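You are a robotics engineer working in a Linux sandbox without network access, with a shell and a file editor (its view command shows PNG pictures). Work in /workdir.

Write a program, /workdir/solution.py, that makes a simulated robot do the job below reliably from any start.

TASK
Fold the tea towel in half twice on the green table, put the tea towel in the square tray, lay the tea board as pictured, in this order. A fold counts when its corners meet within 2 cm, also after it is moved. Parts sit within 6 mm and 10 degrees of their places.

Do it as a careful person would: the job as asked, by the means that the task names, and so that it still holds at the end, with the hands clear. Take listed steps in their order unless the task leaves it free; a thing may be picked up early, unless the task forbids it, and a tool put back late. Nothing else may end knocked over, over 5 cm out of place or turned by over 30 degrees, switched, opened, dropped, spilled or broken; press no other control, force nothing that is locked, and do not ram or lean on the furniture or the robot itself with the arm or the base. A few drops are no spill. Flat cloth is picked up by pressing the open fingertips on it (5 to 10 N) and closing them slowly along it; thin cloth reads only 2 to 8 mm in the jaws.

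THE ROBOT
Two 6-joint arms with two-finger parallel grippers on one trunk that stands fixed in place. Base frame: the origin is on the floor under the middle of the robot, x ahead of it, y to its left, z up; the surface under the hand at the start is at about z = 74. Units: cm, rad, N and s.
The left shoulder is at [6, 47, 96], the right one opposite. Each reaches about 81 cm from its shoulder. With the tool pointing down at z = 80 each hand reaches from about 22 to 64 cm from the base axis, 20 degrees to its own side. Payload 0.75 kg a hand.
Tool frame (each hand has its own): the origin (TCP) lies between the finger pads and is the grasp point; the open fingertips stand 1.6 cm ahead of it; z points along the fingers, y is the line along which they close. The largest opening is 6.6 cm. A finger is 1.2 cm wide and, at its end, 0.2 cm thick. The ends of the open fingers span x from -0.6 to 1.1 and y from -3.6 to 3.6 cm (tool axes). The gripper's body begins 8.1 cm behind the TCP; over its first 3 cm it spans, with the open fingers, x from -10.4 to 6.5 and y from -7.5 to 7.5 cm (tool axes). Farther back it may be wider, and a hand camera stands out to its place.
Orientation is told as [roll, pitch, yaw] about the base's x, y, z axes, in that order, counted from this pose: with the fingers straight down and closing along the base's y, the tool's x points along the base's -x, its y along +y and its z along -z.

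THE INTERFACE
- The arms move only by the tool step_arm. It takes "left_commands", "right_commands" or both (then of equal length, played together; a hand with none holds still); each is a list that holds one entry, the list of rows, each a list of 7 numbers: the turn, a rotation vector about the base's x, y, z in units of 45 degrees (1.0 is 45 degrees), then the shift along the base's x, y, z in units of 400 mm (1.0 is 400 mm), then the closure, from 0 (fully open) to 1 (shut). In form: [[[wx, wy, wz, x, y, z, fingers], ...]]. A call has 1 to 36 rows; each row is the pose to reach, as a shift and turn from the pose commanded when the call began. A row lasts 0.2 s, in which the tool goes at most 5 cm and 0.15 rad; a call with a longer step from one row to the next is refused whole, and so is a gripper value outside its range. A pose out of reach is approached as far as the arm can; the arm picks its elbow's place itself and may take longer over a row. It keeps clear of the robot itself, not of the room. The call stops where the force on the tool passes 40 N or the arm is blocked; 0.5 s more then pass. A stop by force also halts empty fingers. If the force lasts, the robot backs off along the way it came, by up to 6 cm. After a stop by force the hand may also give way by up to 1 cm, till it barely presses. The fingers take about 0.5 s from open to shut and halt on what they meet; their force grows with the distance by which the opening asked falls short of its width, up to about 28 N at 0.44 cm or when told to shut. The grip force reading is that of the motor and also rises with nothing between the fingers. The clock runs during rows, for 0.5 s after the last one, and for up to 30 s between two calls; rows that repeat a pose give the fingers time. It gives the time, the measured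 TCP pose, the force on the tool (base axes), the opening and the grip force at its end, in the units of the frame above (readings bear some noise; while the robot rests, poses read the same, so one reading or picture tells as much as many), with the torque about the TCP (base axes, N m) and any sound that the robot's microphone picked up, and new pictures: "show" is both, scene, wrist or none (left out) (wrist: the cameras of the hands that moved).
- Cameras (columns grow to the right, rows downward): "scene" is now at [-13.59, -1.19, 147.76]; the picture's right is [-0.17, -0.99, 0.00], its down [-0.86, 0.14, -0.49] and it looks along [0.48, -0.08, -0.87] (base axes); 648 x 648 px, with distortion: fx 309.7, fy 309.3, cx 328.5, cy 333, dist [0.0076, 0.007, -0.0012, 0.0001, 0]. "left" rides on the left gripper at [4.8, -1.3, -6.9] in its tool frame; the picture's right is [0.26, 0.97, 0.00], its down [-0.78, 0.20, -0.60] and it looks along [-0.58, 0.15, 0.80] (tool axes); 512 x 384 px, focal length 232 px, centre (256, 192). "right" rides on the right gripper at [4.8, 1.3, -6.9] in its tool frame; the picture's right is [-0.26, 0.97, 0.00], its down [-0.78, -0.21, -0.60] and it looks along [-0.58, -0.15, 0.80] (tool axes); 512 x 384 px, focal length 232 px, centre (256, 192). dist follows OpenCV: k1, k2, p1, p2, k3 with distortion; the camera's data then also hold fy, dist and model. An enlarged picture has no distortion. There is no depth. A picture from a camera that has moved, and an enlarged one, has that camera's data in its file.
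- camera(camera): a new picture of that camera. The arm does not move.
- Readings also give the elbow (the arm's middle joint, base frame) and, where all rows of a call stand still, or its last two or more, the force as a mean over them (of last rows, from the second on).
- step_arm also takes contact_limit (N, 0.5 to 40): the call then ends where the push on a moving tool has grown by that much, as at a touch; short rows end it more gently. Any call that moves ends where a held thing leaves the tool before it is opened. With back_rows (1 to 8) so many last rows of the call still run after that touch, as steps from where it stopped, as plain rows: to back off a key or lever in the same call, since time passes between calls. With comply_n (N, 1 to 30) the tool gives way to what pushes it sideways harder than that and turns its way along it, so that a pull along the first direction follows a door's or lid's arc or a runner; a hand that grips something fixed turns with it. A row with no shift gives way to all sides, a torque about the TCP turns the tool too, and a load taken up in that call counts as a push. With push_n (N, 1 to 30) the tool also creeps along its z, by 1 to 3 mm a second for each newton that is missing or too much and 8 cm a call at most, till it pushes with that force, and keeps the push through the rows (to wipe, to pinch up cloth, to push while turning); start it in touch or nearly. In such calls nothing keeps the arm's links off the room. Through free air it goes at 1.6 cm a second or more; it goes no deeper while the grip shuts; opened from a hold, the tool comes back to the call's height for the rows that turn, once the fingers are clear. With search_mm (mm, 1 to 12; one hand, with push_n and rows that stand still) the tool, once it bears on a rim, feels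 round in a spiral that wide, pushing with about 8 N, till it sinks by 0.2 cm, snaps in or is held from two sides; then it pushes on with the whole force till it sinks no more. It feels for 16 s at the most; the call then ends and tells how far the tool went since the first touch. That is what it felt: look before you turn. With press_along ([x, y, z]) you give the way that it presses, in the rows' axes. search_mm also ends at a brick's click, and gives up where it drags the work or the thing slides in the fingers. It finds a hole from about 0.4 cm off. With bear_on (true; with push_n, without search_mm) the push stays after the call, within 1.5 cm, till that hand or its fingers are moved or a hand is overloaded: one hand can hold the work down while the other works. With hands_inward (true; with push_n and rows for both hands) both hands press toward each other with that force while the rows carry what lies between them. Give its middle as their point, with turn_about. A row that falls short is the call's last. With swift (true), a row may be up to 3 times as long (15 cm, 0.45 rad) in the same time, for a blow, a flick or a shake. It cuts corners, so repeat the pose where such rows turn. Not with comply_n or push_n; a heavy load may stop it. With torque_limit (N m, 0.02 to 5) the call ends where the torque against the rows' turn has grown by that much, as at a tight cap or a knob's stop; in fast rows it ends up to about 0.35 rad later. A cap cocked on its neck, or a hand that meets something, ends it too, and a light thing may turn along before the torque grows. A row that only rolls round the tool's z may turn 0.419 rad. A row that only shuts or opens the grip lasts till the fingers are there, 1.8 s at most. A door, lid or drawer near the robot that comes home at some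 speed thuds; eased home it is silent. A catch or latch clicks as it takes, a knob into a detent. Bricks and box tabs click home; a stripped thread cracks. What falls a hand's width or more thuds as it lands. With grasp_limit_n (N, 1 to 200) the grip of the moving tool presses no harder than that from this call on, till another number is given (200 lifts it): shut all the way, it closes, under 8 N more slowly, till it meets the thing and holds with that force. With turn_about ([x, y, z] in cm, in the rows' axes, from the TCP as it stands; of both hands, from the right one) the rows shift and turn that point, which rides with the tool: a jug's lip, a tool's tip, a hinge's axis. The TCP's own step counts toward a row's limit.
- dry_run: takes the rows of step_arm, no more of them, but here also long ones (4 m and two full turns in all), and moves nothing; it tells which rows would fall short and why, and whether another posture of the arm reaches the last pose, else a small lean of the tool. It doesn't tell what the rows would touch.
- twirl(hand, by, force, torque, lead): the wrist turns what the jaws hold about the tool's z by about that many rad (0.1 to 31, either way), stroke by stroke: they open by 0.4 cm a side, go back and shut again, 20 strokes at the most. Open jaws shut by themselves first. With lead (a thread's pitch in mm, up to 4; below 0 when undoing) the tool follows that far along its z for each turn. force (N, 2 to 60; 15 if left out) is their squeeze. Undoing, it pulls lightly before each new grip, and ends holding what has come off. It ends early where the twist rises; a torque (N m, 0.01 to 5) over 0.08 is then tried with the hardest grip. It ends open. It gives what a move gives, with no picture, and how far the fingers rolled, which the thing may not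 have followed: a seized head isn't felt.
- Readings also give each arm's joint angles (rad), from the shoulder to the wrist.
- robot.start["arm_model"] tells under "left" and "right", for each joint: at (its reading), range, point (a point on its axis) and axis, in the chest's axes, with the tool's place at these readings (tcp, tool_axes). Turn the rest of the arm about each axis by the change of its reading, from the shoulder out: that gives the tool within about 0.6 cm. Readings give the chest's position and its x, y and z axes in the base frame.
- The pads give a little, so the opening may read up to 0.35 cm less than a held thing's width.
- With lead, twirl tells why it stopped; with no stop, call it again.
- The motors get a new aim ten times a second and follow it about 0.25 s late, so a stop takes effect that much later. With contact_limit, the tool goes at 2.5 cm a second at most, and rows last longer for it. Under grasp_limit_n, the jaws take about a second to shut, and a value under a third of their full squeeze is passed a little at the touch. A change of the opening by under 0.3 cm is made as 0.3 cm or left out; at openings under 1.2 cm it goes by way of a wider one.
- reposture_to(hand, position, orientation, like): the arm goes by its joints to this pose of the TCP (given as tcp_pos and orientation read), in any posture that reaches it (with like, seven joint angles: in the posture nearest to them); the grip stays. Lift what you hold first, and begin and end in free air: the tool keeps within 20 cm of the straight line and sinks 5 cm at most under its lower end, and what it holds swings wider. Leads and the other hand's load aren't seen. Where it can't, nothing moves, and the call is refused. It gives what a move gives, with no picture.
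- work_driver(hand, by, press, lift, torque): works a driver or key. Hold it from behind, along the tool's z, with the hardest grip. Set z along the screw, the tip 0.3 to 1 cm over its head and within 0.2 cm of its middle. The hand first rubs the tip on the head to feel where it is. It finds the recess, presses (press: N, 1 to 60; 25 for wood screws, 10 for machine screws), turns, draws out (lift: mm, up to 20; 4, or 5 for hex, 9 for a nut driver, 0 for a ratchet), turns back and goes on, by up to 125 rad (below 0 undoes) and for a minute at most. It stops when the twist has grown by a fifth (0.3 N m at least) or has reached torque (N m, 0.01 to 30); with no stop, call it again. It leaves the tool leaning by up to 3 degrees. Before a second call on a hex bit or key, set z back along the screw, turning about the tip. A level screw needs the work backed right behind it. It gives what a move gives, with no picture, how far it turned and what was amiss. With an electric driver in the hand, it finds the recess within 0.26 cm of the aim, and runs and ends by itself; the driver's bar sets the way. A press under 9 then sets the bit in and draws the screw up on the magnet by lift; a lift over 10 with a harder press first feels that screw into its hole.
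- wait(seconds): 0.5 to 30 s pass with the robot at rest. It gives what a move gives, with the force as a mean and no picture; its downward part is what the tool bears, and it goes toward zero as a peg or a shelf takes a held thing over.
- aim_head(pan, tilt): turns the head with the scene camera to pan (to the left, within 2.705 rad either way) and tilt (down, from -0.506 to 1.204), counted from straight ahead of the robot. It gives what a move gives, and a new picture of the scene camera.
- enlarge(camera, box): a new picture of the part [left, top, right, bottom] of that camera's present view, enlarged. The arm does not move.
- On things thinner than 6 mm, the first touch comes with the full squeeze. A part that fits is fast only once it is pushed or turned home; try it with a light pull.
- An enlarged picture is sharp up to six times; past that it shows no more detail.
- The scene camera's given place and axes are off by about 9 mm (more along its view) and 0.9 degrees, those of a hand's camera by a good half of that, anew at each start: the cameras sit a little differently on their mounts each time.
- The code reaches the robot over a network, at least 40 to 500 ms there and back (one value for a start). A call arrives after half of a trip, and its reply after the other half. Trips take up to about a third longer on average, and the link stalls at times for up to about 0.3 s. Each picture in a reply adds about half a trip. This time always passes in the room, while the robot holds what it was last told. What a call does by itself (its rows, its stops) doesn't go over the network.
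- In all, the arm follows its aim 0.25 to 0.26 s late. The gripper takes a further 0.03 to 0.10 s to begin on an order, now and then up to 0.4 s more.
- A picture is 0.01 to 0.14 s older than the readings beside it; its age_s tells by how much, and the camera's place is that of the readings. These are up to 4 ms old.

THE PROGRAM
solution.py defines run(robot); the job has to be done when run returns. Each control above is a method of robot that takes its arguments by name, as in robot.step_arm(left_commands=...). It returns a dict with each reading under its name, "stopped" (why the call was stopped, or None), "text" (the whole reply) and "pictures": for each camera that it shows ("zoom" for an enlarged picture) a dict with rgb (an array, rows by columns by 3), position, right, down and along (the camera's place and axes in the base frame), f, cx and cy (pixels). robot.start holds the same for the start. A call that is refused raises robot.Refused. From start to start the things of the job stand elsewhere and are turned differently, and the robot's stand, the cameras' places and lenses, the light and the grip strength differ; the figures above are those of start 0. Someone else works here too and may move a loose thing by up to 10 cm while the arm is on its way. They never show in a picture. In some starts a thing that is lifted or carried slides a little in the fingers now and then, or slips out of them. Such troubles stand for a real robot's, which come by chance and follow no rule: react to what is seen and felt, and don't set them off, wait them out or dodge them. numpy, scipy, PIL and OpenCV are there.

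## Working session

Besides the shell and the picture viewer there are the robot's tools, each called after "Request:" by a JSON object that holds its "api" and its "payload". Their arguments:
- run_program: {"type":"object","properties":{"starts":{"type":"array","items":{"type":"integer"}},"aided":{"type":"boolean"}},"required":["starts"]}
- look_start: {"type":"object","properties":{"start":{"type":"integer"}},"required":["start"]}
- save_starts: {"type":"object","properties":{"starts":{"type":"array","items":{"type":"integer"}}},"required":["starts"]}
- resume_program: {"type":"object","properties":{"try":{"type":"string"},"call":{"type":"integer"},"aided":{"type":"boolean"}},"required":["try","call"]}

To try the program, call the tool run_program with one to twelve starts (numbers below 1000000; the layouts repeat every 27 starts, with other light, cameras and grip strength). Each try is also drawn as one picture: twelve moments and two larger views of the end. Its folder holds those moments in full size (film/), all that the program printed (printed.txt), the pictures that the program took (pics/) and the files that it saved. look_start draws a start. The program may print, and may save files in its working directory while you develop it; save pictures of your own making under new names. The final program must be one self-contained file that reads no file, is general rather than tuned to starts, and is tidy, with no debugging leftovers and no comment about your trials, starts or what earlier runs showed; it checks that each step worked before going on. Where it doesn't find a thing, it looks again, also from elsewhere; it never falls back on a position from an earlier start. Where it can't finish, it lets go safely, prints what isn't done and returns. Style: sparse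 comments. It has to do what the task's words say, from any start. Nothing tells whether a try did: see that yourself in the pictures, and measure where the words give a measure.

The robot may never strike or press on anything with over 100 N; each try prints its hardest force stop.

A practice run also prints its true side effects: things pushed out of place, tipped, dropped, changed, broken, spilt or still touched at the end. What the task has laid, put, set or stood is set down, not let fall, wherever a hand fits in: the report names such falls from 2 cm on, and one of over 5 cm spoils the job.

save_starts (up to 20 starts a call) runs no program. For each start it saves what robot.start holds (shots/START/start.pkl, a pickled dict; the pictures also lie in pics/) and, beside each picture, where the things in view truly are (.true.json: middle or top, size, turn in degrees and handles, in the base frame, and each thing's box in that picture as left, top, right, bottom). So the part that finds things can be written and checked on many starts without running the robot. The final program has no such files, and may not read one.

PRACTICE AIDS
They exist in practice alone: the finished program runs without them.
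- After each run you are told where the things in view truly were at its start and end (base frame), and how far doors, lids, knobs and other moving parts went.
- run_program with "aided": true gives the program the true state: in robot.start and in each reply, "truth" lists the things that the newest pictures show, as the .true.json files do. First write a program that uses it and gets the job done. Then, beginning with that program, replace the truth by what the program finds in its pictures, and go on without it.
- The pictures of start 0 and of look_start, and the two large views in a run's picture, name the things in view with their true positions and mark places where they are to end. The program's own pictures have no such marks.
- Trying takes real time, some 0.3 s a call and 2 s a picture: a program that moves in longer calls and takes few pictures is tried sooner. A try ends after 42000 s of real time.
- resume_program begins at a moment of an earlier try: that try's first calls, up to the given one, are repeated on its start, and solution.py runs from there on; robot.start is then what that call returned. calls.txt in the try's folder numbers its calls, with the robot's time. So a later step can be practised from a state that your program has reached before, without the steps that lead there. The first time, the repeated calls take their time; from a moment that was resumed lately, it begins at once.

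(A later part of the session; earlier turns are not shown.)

```bash
cd /workdir && ls && cat build.sh && wc -l src/*.py && cat exp/r17.py && cat exp/r18.py
```

```text
L.py
an60.py
body.py
body2.py
body3.py
build.sh
calfit.py
calmod.py
calmod2.py
calplan.py
calrep.py
col.py
cv.py
d1.py
d2.py
d3.py
d4.py
d5.py
d6.py
d7.py
d8.py
d9.py
data
det.py
dry.py
ed.py
exp
f1log.py
f2.sh
f2abs.py
f2log.py
fake.py
ff.py
fl.py
fr.py
fz.py
kin.py
kinfit.py
last.sh
lg.sh
log.txt
mont.py
obs.pkl
off.py
p.py
pick.py
pics
plans.py
potp.py
prof.py
r.sh
runs
sc.py
seq.py
sh.py
shots
show_truth.py
sight.pkl
slots
solution.py
src
start0
t.py
tp.py
tp2.py
tv.py
vis.py
wl.py
wm.py
wm2.py
zones.py
zz.py
#!/bin/bash
# build.sh            -> final; build.sh exp/eN.py -> with dev hooks
cd /workdir
if [ -z "$1" ]; then cat src/*.py > solution.py; else cat src/*.py exp/dev.py "$@" > solution.py; fi
python3 -c "import ast;ast.parse(open('solution.py').read())"
   462 src/a_core.py
   195 src/b_board.py
   129 src/c_things.py
   175 src/d_scene.py
   133 src/e_porter.py
   266 src/f_hands.py
   191 src/g_cloth.py
   717 src/h_folder.py
  2268 total
def run(robot):
    robot,rig,scene,F=resume(robot,'/workdir/runs/075_start41/st154.pkl',False); S=instrument(robot,rig,scene,F,1e9,detail=True); S['o']=[3,0,1,2]
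    V.update(name='a')
    try:
        cl=F.look(MAP.outline(scene.towel)); second(robot,rig,scene,F,S,cl)
    except Trouble as e: say2('trouble',e)
    except Exception: log(traceback.format_exc()); print('crash')
VARS=[dict(name='P',landing=1.45,bias=.85,along=1,take=4.2),
 dict(name='Q',landing=1.95,bias=.85,along=1,take=6.0),
 dict(name='R',landing=0.9,bias=.5,along=0),
 dict(name='S',landing=1.45,bias=.3,along=1,take=5.0)]
STARTS=[14,41,68,95,3,30,57,84,12,39,21,48]
def run(robot):
    robot,rig,scene=begin(robot); watch_folder(); trace(Porter,'set_aside'); trace(Folder,'smooth','comb','swivel','retrieve','rub')
    F=Folder(rig,scene,Porter(rig,scene)); log('zone',F.place); S=instrument(robot,rig,scene,F,250)
    try:
        V.update(VARS[STARTS.index(start_number())%4],square=0)
        cycle(robot,rig,scene,F,S)
    except Enough: say2('enough')
    except Trouble as e: say2('trouble',e)
    except Exception: log(traceback.format_exc()); print('crash')
```

```bash
cd /workdir && cat src/h_folder.py
```

```text
# ---------------------------------------------------------------- handling the towel

PAD = np.array([0.5, 0.0, TIP])
SIDE = {"left": 1, "right": -1}
AHEAD = np.array([1.0, 0.0])
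PRESSING = {"press_along": [0, 0, -1]}
PITCHES = np.radians([0, 12, 22, 30, 36, 42, 48, 54, -12, -22, -30])
DRIFT = 0.6
INSET = 3.6
V = {"flap": 3.6, "gather": (5.6, 4.2), "depth": 2.2, "over": 2.0, "servo": 0, "flat": 1.2,
     "flap2": 5.3, "gather2": (6.6, 5.0), "depth2": 2.8, "lateral": 0.0}
RIDGE_INSET = 1.9
SCOOP_PITCH, SCOOP_ROLL, SCOOP_JAWS = 0.75, 1.45, 3.8
TWIST = 1.9


def touching(point, axes):
    return point - axes @ PAD, axes


def holding(hand, xy, height, yaw, lean=np.zeros(2)):
    """The pose with the fingertips at a point, leant along a vector and as much farther out as the reach needs."""
    point = at(xy, TABLE + height)
    leans = lean + np.arange(0, 1.3, 0.01)[:, None] * heading(bearing(hand, point))
    fingers = at(unit(leans) * np.sin(norm(leans))[:, None], -np.cos(norm(leans)))
    stretch = norm(point - (HAND_LENGTH + TIP) * fingers - SHOULDER[hand])
    lean = leans[np.argmin(np.maximum(stretch - 2 * norm(leans), 56.6))]
    return touching(point, tool(yaw, norm(lean), angle_of(lean)))


def clamping(xy, height, yaw, pitch, roll):
    """The pose with the shut fingertips at a point, pointing along the yaw and rolled about themselves."""
    axes = tool(yaw, pitch, yaw) @ rz(roll)
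    return at(xy, TABLE + height) - TIP * axes[:, 2], axes


def hand_gap(step):
    left, right = (position + gripper_points(4.0)[0] @ axes.T for position, axes in step.values())
    return cdist(left, right).min()


def inward_lean(span):
    """How far two hands have to lean toward each other to pinch a span apart without touching."""
    return np.clip(1.0 - 0.034 * span, 0.25, 0.75)


def blend(first, last, part):
    return first + part * (last - first)


@dataclass
class Grip:
    """A place to pinch the cloth. The fingers close across the yaw and lean along it."""
    xy: np.ndarray
    yaw: float
    pitch: float = 0.0
    tilt: float = 0.0
    floor: float = TABLE
    roll: float = 0.0

    def pose(self, height=0.0):
        axes = turn(self.tilt * at(heading(self.yaw), 0.0)) @ tool(self.yaw, self.pitch, self.yaw) @ rz(self.roll)
        return touching(at(self.xy, self.floor + height + 0.6 * abs(np.sin(self.pitch))), axes)

    @property
    def lean(self):
        return self.pitch * heading(self.yaw)

    def inside(self, hand, depth):
        """The place of a finger in the arch that this grip has raised, some way inside the border."""
        return self.xy + (depth - RIDGE_INSET) * heading(self.yaw) - 0.2 * SIDE[hand] * left_of(heading(self.yaw))

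    def scooping(self, hand, depth, width):
        """This grip rolled over its far finger, which then lies on the table in line with the arch."""
        rolled = replace(self, roll=-SIDE[hand] * SCOOP_ROLL)
        middle = at(self.inside(hand, depth), TABLE - 0.3) + rolled.pose()[1] @ (PAD - [0, SIDE[hand] * width / 2, TIP])
        return replace(rolled, xy=middle[:2], floor=middle[2])


def poses(grips, height=0.0):
    return {hand: grip.pose(height) for hand, grip in grips.items()}


def together(left, right, gap=2.8):
    """Join the costed grips of two hands into pairs that keep clear of each other, the best first."""
    pairs = sorted(((a + b, {"left": one, "right": two}) for a, one in left for b, two in right), key=lambda pair: pair[0])
    return (pair for pair in pairs if hand_gap(poses(pair[1])) > gap)


class Folder:
    """Spreads the towel, folds it twice and lays it in the tray."""

    def __init__(self, rig, scene, porter):
        self.rig, self.scene, self.porter = rig, scene, porter
        self.place = scene.folding_place()
        self.home = self.place - 2.3 * AHEAD
        elbow_room = np.array([self.place[0] - 7, max(self.place[1], -5), 0])
        self.zone = within(at(self.place, 0.0), FOLDING_SIZE, MAP.xy) | within(elbow_room, np.array([22, 30]), MAP.xy)
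        self.room = self.free = self.edge = None

    def prepare(self, area=False):
        """Look over the table, clear the folding place and see how the towel lies."""
        self.scene.survey()
        self.porter.clear(self.zone | area)
        self.map_room()
        if not self.scene.towel.any():
            raise Trouble("the towel is not in sight")
        return self.look(MAP.outline(self.scene.towel))

    def map_room(self):
        heights = self.scene.heights(towel=0)
        self.room = Room(heights)
        self.free = MAP.distance_to((heights > TABLE) | ~self.scene.ground)
        self.edge = self.scene.front_edge(self.place[1])

    def crowding(self, middle, size):
        """What it costs to let the towel cover a rectangle that comes near other things or the table's edge."""
        return 5 * max(0, 1.5 - self.free[within(at(middle, 0.0), np.array(size), MAP.xy)].min()) ** 2

    def look(self, points, margin=3.0, floor=TABLE):
        view = self.rig.look("scene", at(points, floor), margin)
        middle = (np.min(points, 0) + np.max(points, 0)) / 2
        return Cloth(view, middle, floor, grown(self.scene.pixels_of_things(view), 3), self.scene.ground)

    def effort(self, steps, opening=4.0, apart=2.4, twist=1.0):
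        """What a series of poses of one or both hands costs; infinite if one is blocked or out of reach."""
        worst = max(strain(hand, *pose, twist) for step in steps for hand, pose in step.items())
        if worst > 1:
            return np.inf
        spare = min(self.room.spare(*pose, opening) for step in steps for pose in step.values())
        gap = min(hand_gap(step) for step in steps) if len(steps[0]) == 2 else np.inf
        if spare < 0.1 or gap < apart:
            return np.inf
        return 1.5 * worst ** 2 + 3 * max(0, 1 - spare) + 0.5 * max(0, 4 - gap)

    def grips_at(self, hand, xy, yaw, turns=(0.0,), pitches=PITCHES, tilt=0.0, floor=TABLE):
        """The ways to pinch at a point with their costs, the best first."""
        grips = [(Grip(xy, yaw + turned, pitch, tilt, floor), 1.5 * abs(turned) + abs(pitch)) for turned in turns for pitch in pitches]
        ways = [(cost + self.effort([{hand: grip.pose()}]), grip) for grip, cost in grips]
        return sorted((way for way in ways if way[0] < np.inf), key=lambda way: way[0])

    def follow(self, steps, **options):
        """Go through poses; tells whether that went undisturbed."""
        return not self.rig.move({hand: [(*step[hand], None) for step in steps] for hand in steps[0]}, **options)

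    def lift(self, steps):
        """Go through poses after a pinch. The first one takes the pressure off, so that the others are met."""
        return self.follow(steps[:1], speed=1.5) and self.follow(steps[1:], speed=2.5, spin=0.09)

    def tips(self, hand):
        position, axes = self.rig.pose(hand)
        return position + axes @ PAD

    def holds(self, hand):
        return self.rig.closure[hand] == 1 and 0.08 < self.rig.opening(hand) < 2.0

    def hover(self, grips, width):
        near = all(norm(self.rig.position(hand) - grip.pose()[0]) < 8 for hand, grip in grips.items())
        self.rig.move({hand: [(*grip.pose(height), width) for height in (15, 4)[near:]] for hand, grip in grips.items()})

    def press(self, grips, push):
        """Bring the fingertips down on the cloth; tells whether nothing was in the way."""
        aims = {hand: replace(grip, xy=grip.xy - DRIFT * heading(bearing(hand, grip.xy))) for hand, grip in grips.items()}
        if not all(self.follow([poses(aims, height)], rows=2) for height in (2, 0.7)):
            return False
        self.rig.move({hand: [(None, None, None)] for hand in grips}, rows=5, push_n=push, **PRESSING)
        return all(self.tips(hand)[2] < grip.floor + 2.6 for hand, grip in grips.items())

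    def press_true(self, grips, push):
        """Press on the cloth, again with a better aim if the fingertips came down beside their places."""
        rig, aims = self.rig, dict(grips)
        for left in (2, 1, 0):
            if not self.press(aims, push):
                return False
            misses = {hand: self.tips(hand)[:2] - grips[hand].xy for hand in aims}
            aims = {hand: replace(aim, xy=aim.xy - 0.8 * misses[hand]) for hand, aim in aims.items()
                    if np.hypot(misses[hand] @ left_of(heading(aim.yaw)), 0.5 * misses[hand] @ heading(aim.yaw)) > 0.22}
            if not aims or not left:
                return True
            self.follow([{hand: (rig.position(hand) + 3 * UP, rig.axes(hand)) for hand in aims}], rows=2)

    def gather(self, grips, width, narrow):
        """Press the open fingertips on the cloth and close them part way; gives the grips on the ridge that this raises."""
        rig = self.rig
        self.hover(grips, width)
        if not self.press_true(grips, 6.0):
            return None
        before = {hand: self.tips(hand)[:2] for hand in grips}
        rig.move({hand: [(None, None, narrow)] for hand in grips}, rows=int(3 + width - narrow), push_n=6.0, grasp_limit_n=200, **PRESSING)
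        return {hand: replace(grip, xy=grip.xy + self.tips(hand)[:2] - before[hand]) for hand, grip in grips.items()}

    def pinch(self, grips, width, least=0.08, attempts=3):
        """Press the open fingertips on the cloth and close them, till they hold at least some thickness."""
        rig = self.rig
        self.hover(grips, width)
        empty = grips
        for attempt in range(attempts):
            if not self.press(empty, 6.0 + attempt):
                return False
            for _ in range(3):
                if not rig.move({hand: [(None, None, 0.0)] for hand in empty}, rows=int(2 + 1.2 * width), push_n=6.0 + attempt, grasp_limit_n=200, **PRESSING):
                    break
            empty = {hand: grip for hand, grip in empty.items() if not self.holds(hand) or rig.opening(hand) < least}
            if not empty:
                break
            rig.move({hand: [(rig.position(hand) + 3 * UP, None, None), (None, None, width + 0.4 * (attempt + 1))]
                      for hand in empty}, rows=2)
        return not empty

    def release(self, hands, width=3.0, sweep=np.zeros(2)):
        """Open the fingers, moving by sweep meanwhile, and take the hands away."""
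        rig = self.rig
        dips = {hand: width / 2 * abs(rig.axes(hand)[2, 1]) for hand in hands}
        rig.move({hand: [(rig.position(hand) + at(sweep, dips[hand]), None, width)] for hand in hands}, rows=4)
        self.leave(hands)

    def unpinch(self, sweep):
        """Open the fingers while they press on the cloth and sweep on, which irons out what they held."""
        rig = self.rig
        ends = {hand: rig.position(hand) + at(sweep, 0.0) for hand in HANDS}
        low = [hand for hand in HANDS if self.tips(hand)[2] < TABLE + 2
               and self.room.spare(ends[hand] - (self.tips(hand)[2] - TABLE - 0.5) * UP, rig.axes(hand), 4.0) > 0.3]
        if len(low) < 2:
            rig.move({hand: [(None, None, 3.0)] for hand in HANDS if hand not in low}, rows=4)
        if low:
            rig.move({hand: [(None, None, None)] for hand in low}, rows=4, push_n=3.0, **PRESSING)
            rig.move({hand: [(ends[hand] + (rig.position(hand) - ends[hand]) * UP, None, 4.0)] for hand in low},
                     rows=6, push_n=3.0, **PRESSING)
        self.leave(HANDS)

    def leave(self, hands):
        rig = self.rig
        rig.move({hand: [(rig.position(hand) + 3 * UP - 3 * rig.axes(hand)[:, 2], None, None)] for hand in hands}, rows=2)
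        rig.park()

    def put_down(self):
        """Lay down whatever the hands still hold, on the folding place."""
        rig = self.rig
        hands = [hand for hand in HANDS if self.holds(hand)]
        if len(hands) == 1 and self.tips(hands[0])[2] > TABLE + 8:
            rig.park([other(hands[0])])
            return self.trail(hands[0])
        if hands:
            rig.move({hand: [(rig.position(hand) - max(self.tips(hand)[2] - TABLE - 2, 0) * UP, None, None)]
                      for hand in hands}, speed=2.5)
        return self.release(HANDS)

    # ------------------------------------------------------------ spreading

    def fetch(self, cloth):
        """Press on the crumpled towel and slide it to where both hands reach all round it."""
        goal = np.array([self.place[0] + 1, np.clip(0, self.place[1] - 5, self.place[1] + 5)])
        ways = [(cost + self.effort([{hand: replace(grip, xy=goal).pose()}]), hand, grip) for hand in HANDS
                for cost, grip in self.grips_at(hand, cloth.middle, bearing(hand, cloth.middle), (0.0, -0.3, 0.3))[:4]]
        cost, hand, grip = min(ways, key=lambda way: way[0], default=(np.inf,) * 3)
        if cost == np.inf or norm(goal - cloth.middle) < 4:
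            return False
        self.hover({hand: grip}, JAW)
        if self.press({hand: grip}, 3.0):
            self.rig.go(hand, at(goal - cloth.middle, 0.0) + self.rig.position(hand), speed=1.0, push_n=3.0, **PRESSING)
        self.leave([hand])
        return True

    def trail(self, hand):
        """Let the towel hang from one hand and draw it out across the folding place."""
        yaw = bearing(hand, self.place)
        lift = [{hand: holding(hand, blend(self.tips(hand)[:2], self.place, 0.7), 33, yaw)}]
        strokes = [[{hand: holding(hand, self.place + along * direction, height, yaw)}
                    for along, height in ((-12, 38), (-12, 38), (-9, 29), (-1, 19), (7, 9), (11, 4), (11, 1.5))]
                   for direction in heading(np.arange(0.4, 6.3, np.pi / 4))]
        if self.follow(lift, speed=3):
            self.follow(min(strokes, key=self.effort), speed=2.2)
        self.release([hand])

    def spread_by_one(self, cloth, attempt):
        """Draw the towel out by a corner, or by what looks most like one."""
        ways = []
        for index, bend, match in cloth.tips:
            xy = cloth.outline[index] + (4.5 if match > 0.9 else 2.5) * left_of(cloth.tangents[index])
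            for hand in HANDS:
                for cost, grip in self.grips_at(hand, xy, bearing(hand, xy), (0.0, -0.6, 0.6))[:1]:
                    ways.append((0.1 * cost - match - 0.1 * bend - 0.3 * (match > 0.9), hand, grip))
        if not ways:
            raise Trouble("the towel is out of reach")
        _, hand, grip = sorted(ways, key=lambda way: way[0])[attempt % 3 % len(ways)]
        if self.pinch({hand: grip}, 3.6):
            above = holding(hand, blend(grip.xy, cloth.middle, 0.6), 18, grip.yaw, grip.lean)
            self.follow([{hand: grip.pose(4)}, {hand: above}], speed=2.5)
        self.put_down()

    def hanging(self, ahead, height, span, tilt=0.0):
        """Both hands holding the towel across the folding place, some way ahead of its middle."""
        return {hand: holding(hand, self.place + [ahead, side * span / 2], height, -side * np.pi / 2,
                              [tilt, -side * inward_lean(span)]) for hand, side in SIDE.items()}
< truncated lines 297-465 >
...ay):
            ways = [(cost + self.effort([{hand: replace(grip, xy=point + shift).pose()} for shift in way], 0.8), grip)
                    for cost, grip in self.touches(hand, point)[:25]]
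            return [way for way in ways if way[0] < np.inf]

        for _, grips in islice(together(*map(reachable, HANDS, points, shifts)), 1):
            self.slide(grips, dict(zip(HANDS, shifts)))
            return True
        return False

    def swivel(self, cloth, sense):
        """Give the towel a quarter turn on the spot."""
        for share in (0.72, 0.6, 0.5):
            arms = share * (cloth.corners[[3, 1] if sense > 0 else [0, 2]] - cloth.middle)
            angles = angle_of(arms)[:, None] + sense * np.linspace(0, np.pi / 2, 6)[1:]
            if self.drag(cloth.middle + arms, norm(arms)[:, None, None] * heading(angles) - arms[:, None]):
                return True
        return False

    def comb(self, cloth):
        """Slide a hem out over the table's edge and back: the edge turns out a corner that is tucked under."""
        if not cloth.ears or min(cloth.ears) > 1 and not self.swivel(cloth, 1 if 3 in cloth.ears else -1):
            return False
        if min(cloth.ears) > 1:
            cloth = self.prepare()
        near, far = cloth.corners[:2], cloth.corners[:1:-1]
        way = min(max(x + 3.8 - self.scene.front_edge(y) for x, y in near[[k for k in cloth.ears if k < 2] or [0, 1]]), 16)
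        sides = [blend(near, near[::-1], 0.15), blend(far, far[::-1], 0.15)]
        if any(self.drag(blend(*sides, part), [[-way * AHEAD]] * 2) for part in (0.25, 0.35, 0.45)):
            cloth = self.prepare()
            far = cloth.outline[[np.argmax(cloth.outline @ [1, side]) for side in (1, -1)]]
            self.drag(far + 5 * unit(cloth.middle - far), [[(self.place[0] + 9.7 - far[:, 0].mean() + 3.5) * AHEAD]] * 2)
        return True

    def lies_flat(self, cloth, leniency):
        if cloth.area < 0.9 * TOWEL ** 2 or cloth.ears and leniency < 2:
            return False
        _, stray, lack = cloth.flaws(TOWEL, TOWEL)
        slack = TOWEL - sum(norm(points - np.roll(points, 1, 0)) for points in (cloth.ends, cloth.corners)) / 2
        return slack.max() < 1.3 * leniency and stray < 1.2 * leniency and lack < 1.3 * leniency

    def retrieve(self, cloth):
        """Take the towel back out of the tray."""
        floor = TRAY_FLOOR
        ways = [way for part in (0.0, 0.25) for point in blend(cloth.middle, cloth.corners, part)
                for way in self.grips_at("left", point, bearing("left", point), (0.0, -0.6, 0.6), floor=floor)[:1]]
        if not ways:
            raise Trouble("the towel is out of reach")
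        grip = min(ways, key=lambda way: way[0])[1]
        if self.pinch({"left": grip}, 3.6):
            self.lift([{"left": grip.pose(3)}, {"left": holding("left", grip.xy, 30, grip.yaw, grip.lean)}])
        self.put_down()

    def spread(self):
        cloth = self.prepare()
        for _ in range(3):
            if within(self.scene.tray, TRAY_SIZE, cloth.middle):
                self.retrieve(cloth)
                cloth = self.prepare()
        if cloth.area < 0.6 * TOWEL ** 2 and self.fetch(cloth):
            cloth = self.prepare()
        for attempt in range(10):
            tried = {}
            for _ in range(7):
                if self.lies_flat(cloth, 1 + 0.1 * attempt) or not cloth.is_open or not self.cure(cloth, tried):
                    break
                cloth = self.prepare()
            if self.lies_flat(cloth, 1.35 + 0.1 * attempt):
                return cloth
            plan = self.plan_spreading(cloth, bool(cloth.ears) and "comb" in tried, 8.0 * np.clip(attempt - 1, 0, 2))
            if plan:
                self.spread_by_two(cloth, *plan)
            else:
                self.spread_by_one(cloth, attempt)
            cloth = self.prepare()
        raise Trouble("the towel could not be spread")

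    # ------------------------------------------------------------ folding

    def halving(self, grips, span, strip, far, bow, tilt):
        """Lift the towel by its middle line, turn that till one hand is ahead and lay both halves down to its left."""
        near = other(far)
        centre, chord = (grips[near].xy + grips[far].xy) / 2, grips[far].xy - grips[near].xy

        def step(xy, height, part, back=0.0):
            yaw = blend(angle_of(chord), 0.0, part)
            return {hand: holding(hand, xy + SIDE[hand] * SIDE[far] * span / 2 * heading(yaw), height, yaw,
                                  blend(grips[hand].lean, bow * (hand == near) * heading(yaw), part) + [0, back])
                    for hand in HANDS}

        start = strip + [0, 14.5]
        lift = [step(centre, height, 0) for height in (3, 10, 16.5)]
        lift += [step(blend(centre, start, part), 16.5, part) for part in (*np.linspace(0.1, 1, 10), 1, 1)]
        stroke = ((13, 14.5, 0), (3.5, 10.2, 0.2), (-1, 6.4, 0.6), (-5, 3, 1), (-6.1, 1.0, 1))
        return lift, [step(strip + [0, y], height, 1, share * tilt) for y, height, share in stroke]

    def plan_halving(self, cloth, far):
        middles, across = cloth.middle_line()
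        ways = {hand: self.grips_at(hand, middle + 1.9 * SIDE[hand] * across + (0.25 - 0.15 * SIDE[far] + V["lateral"] * (hand != far)) * left_of(across),
                                    angle_of(-SIDE[far] * across)) for hand, middle in zip(HANDS, middles)}
        plans = [(np.inf,) * 3]
        for cost, grips in islice(together(**ways), 1):
            for ahead, aside in product((-2, 0, 2), np.arange(-8, 12.1, 2)):
                strip = self.home + [ahead, aside]
                later = np.mean([min(self.plan_turning(strip + [0, miss] - SQUARE[[0, 3, 2, 1]] * [28, -14.3])[0], 20)
                                 for miss in (-1, 1.5)])
                later += self.crowding(strip + [0, 3], (TOWEL, 20)) + 0.05 * abs(aside) + 0.1 * abs(ahead)
                for bow, tilt in product((0.4, 0.15), (0.6, 0.2)):
                    lift, lay = self.halving(grips, TOWEL - 3.5, strip, far, bow, tilt)
                    upright = sum(0.6 - min(axes[1, 2], 0.6) for _, axes in lay[-1].values())
                    plans.append((cost + self.effort(lift + lay, 3.0) + later - bow + 1.5 * upright, grips, (strip, far, bow, tilt)))
        return min(plans, key=lambda plan: plan[0])

    def fold_once(self, cloth):
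        cost, grips, way = self.plan_halving(cloth, "right")
        if cost > 16:
            cost, grips, way = min((cost, grips, way), self.plan_halving(cloth, "left"), key=lambda plan: plan[0])
        if cost < np.inf and self.pinch(grips, 3.6):
            lift, lay = self.halving(grips, self.span() + 0.6, *way)
            if self.lift(lift) and self.follow(lay, speed=1.8):
                self.release(HANDS, 3.0, np.array([0, -1.3]))
                return True
        self.put_down()
        return False

    def scoop_effort(self, grips):
        steps = [{hand: grip.scooping(hand, depth, SCOOP_JAWS).pose() for hand, grip in grips.items()} for depth in (-1.5, 2.2)]
        return self.effort([poses(grips)], JAW, 1.0, TWIST) + self.effort(steps, SCOOP_JAWS, 1.0, TWIST)

    def scoop(self, grips, jaws, depth):
        """Raise an arch in the border, put a finger into it and clamp all layers flat; gives where they are held."""
        rig = self.rig
        arches = self.gather(grips, *jaws)
        if not arches:
            return None
        self.follow([poses(arches, 3.5)], rows=3)
        outside, inside, held = ({hand: arch.scooping(hand, *how) for hand, arch in arches.items()}
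                                 for how in ((-1.5, SCOOP_JAWS), (depth, SCOOP_JAWS), (depth, 0.0)))
        self.hover(outside, SCOOP_JAWS)
        if not self.press_true(outside, 3.0):
            return None
        rig.move({hand: [(at(grip.pose()[0], rig.position(hand)[2]), None, None)] for hand, grip in inside.items()},
                 rows=7, push_n=2.0, **PRESSING)
        self.follow([poses(inside, 0.3)], rows=2)
        rig.move({hand: [(*grip.pose(0.4), 0.0)] for hand, grip in held.items()}, rows=8, grasp_limit_n=200)
        return {hand: (rig.position(hand) + TIP * rig.axes(hand)[:, 2])[:2] for hand in grips}

    def withdraw(self, hands, slope):
        """Draw the fingers back out from under the cloth."""
        rig = self.rig
        rig.move({hand: [(rig.position(hand) + 0.4 * UP, None, 1.4)] for hand in hands}, rows=2)
        rig.move({hand: [(rig.position(hand) + 4 * at(-unit(rig.axes(hand)[:2, 2]), slope), None, None)] for hand in hands}, rows=5)
        self.leave(hands)

    @staticmethod
    def mirrored(point, corners):
        """Where a point near the near end comes to lie when that end is laid on the far one."""
        near_left, near_right, far_right, far_left = corners
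        near, far = unit(near_right - near_left), unit(far_right - far_left)
        return far_left + ((point - near_left) @ near) * far - ((point - near_left) @ left_of(near)) * left_of(far)

    def turning(self, grips, starts, corners):
        """Turn the near end over like a page. It comes down a little too far, and is then drawn back into place."""
        ends = {hand: self.mirrored(start, corners) for hand, start in starts.items()}
        spins = {hand: wrap(angle_of(self.mirrored(starts[hand] + heading(grip.yaw), corners) - ends[hand]) - grip.yaw)
                 for hand, grip in grips.items()}
        way = norm(ends["left"] - starts["left"])
        over, top = 1 + V["over"] / way, way / 2 - 0.7
        return [{hand: clamping(blend(starts[hand], ends[hand], part), height, grip.yaw + spins[hand] * min(part, 1),
                                blend(grip.pitch, V["flat"], level), -SIDE[hand] * roll) for hand, grip in grips.items()}
                for part, height, level, roll in ((0.08, 2.8, 0.1, 1.6), (0.28, 6.5, 0.7, 2.2), (0.48, top, 1, 3.1), (0.68, top - 0.5, 1, 3.7),
                                                  (0.92, 6.5, 0.7, 4.0), (over, 3.8, 0.4, 4.1), (over, 1.6, 0.2, 4.15), (1, 1.1, 0.1, 4.2))]

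    def plan_turning(self, corners):
        """The cost and the grips of the second fold."""
        across = unit(corners[1] - corners[0])
        plans = []
        for more, skew in product((0.0, 0.1, 0.2), (0.08, 0.2, 0.32)):
            grips = {hand: Grip(corner + side * RIDGE_INSET * across + V["flap"] * left_of(across), angle_of(side * across) - skew * (side > 0),
                                SCOOP_PITCH - 0.05 + side * (0.05 - more)) for (hand, side), corner in zip(SIDE.items(), corners)}
            starts = {hand: grip.inside(hand, V["depth"]) for hand, grip in grips.items()}
            cost = self.scoop_effort(grips) + self.effort(self.turning(grips, starts, corners), 1.0, twist=TWIST)
            plans.append((cost + 10 * more + 6 * skew, grips))
            if plans[-1][0] < 2 + 10 * more + 6 * skew:
                break
        return min(plans, key=lambda plan: plan[0])

    def fold_again(self, cloth):
        """Clamp both layers at the near end and lay that on the far one."""
        corners = np.array([*cloth.end(-1), *cloth.end(1)[::-1]])
        cost, grips = self.plan_turning(corners)
        starts = cost < np.inf and self.scoop(grips, V["gather"], V["depth"])
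        if starts and all(map(self.holds, HANDS)):
            corners[:1:-1] = self.look(corners).end(1)
            *steps, last = self.turning(grips, starts, corners)
            if self.follow(steps, speed=1.8, spin=0.11):
                self.follow([last], rows=4)
                self.withdraw(HANDS, 0.35)
                return True
        self.put_down()
        return False

    def square_up(self, cloth):
        """Stretch the diagonal that makes the halves come to lie evenly on each other."""
        pair = cloth.ends[[3, 1]]
        outward, slack = unit(pair[0] - pair[1]), TOWEL * np.sqrt(2) - norm(pair[0] - pair[1])
        if norm(pair[0] - pair[1]) > norm(cloth.ends[0] - cloth.ends[2]) + 0.6:
            return False
        both = np.array([outward, -outward])
        return any(self.drag(pair - inset * both, (slack / 2 + 1.0) * both[:, None]) for inset in (3, 5, 7))

    # ------------------------------------------------------------ into the tray

    def carrying(self, grip, start, middle, spin, aside, stroke):
        """Lift the folded towel by its border, turn it and draw it out in the tray."""
        def step(xy, height, yaw):
            ways = [clamping(xy, height, yaw, pitch, -SCOOP_ROLL) for pitch in np.arange(*np.minimum([0.5 + 0.05 * height, 0.5 + 0.1 * height], [0.75, 1.35]), 0.05)]
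            return {"left": min(ways, key=lambda pose: max(strain("left", *pose, TWIST), 0.5))}

        trailing = heading(angle_of(middle - start) + spin + aside)
        end = self.scene.tray[:2] - rz(spin)[:2, :2] @ (middle - start)
        lift = [step(blend(start, middle, part), height, grip.yaw) for part, height in ((0.1, 3), (0.7, 10), (1.0, 21))]
        way = (stroke, stroke, stroke, 0.68 * stroke, 0.45 * stroke, 0.21 * stroke, 1.4, 0)
        heights = (21, 21, 15, 11.3, 8.5, 5.3, 3.0, 1.5)
        return lift, [step(end + back * trailing, height, grip.yaw + spin) for back, height in zip(way, heights)]

    def plan_carrying(self, corners):
        """The cost and the grip of taking the folded towel next to its corners, and the way to lay it in the tray."""
        across = unit(corners[1] - corners[0])
        middle = corners[0] + TOWEL / 4 * across - 6.7 * left_of(across)
        grips = [(Grip(corners[0] + RIDGE_INSET * across - V["flap2"] * left_of(across), angle_of(across) + skew, pitch), 5 * skew - 3 * pitch)
                 for pitch in (0.75, 0.65, 0.55, 0.45) for skew in (0.0, 0.15, 0.3)]
        cost, grip = min(((self.scoop_effort({"left": grip}) + cost, grip) for grip, cost in grips), key=lambda way: way[0])
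        plans = []
        for spin, aside, stroke in product(np.arange(-0.3, 1.8, 0.12), (0.0, -0.3, 0.3), (18, 15, 12)):
            way = middle, spin, aside, stroke
            lift, lay = self.carrying(grip, grip.inside("left", V["depth2"]), *way)
            fit = 1.5 * np.sin(2 * (angle_of(across) + spin - self.scene.tray[2])) ** 4 + 2 * abs(aside) + 0.2 * (18 - stroke) + 0.3 * abs(spin)
            plans.append((cost + fit + self.effort(lift + lay, 1.4, twist=TWIST), grip, way))
        return min(plans, key=lambda plan: plan[0])

    def to_tray(self, cloth):
        cost, grip, way = self.plan_carrying(cloth.end(1))
        if cost == np.inf:
            raise Trouble("there is no way to the tray")
        start = self.scoop({"left": grip}, V["gather2"], V["depth2"])
        if start and self.holds("left"):
            lift, lay = self.carrying(grip, start["left"], *way)
            if self.follow(lift + lay[:2], speed=2.2, spin=0.09) and self.follow(lay[2:], speed=1.8):
                self.withdraw(["left"], 0.7)
                return True
        self.put_down()
        return False
```

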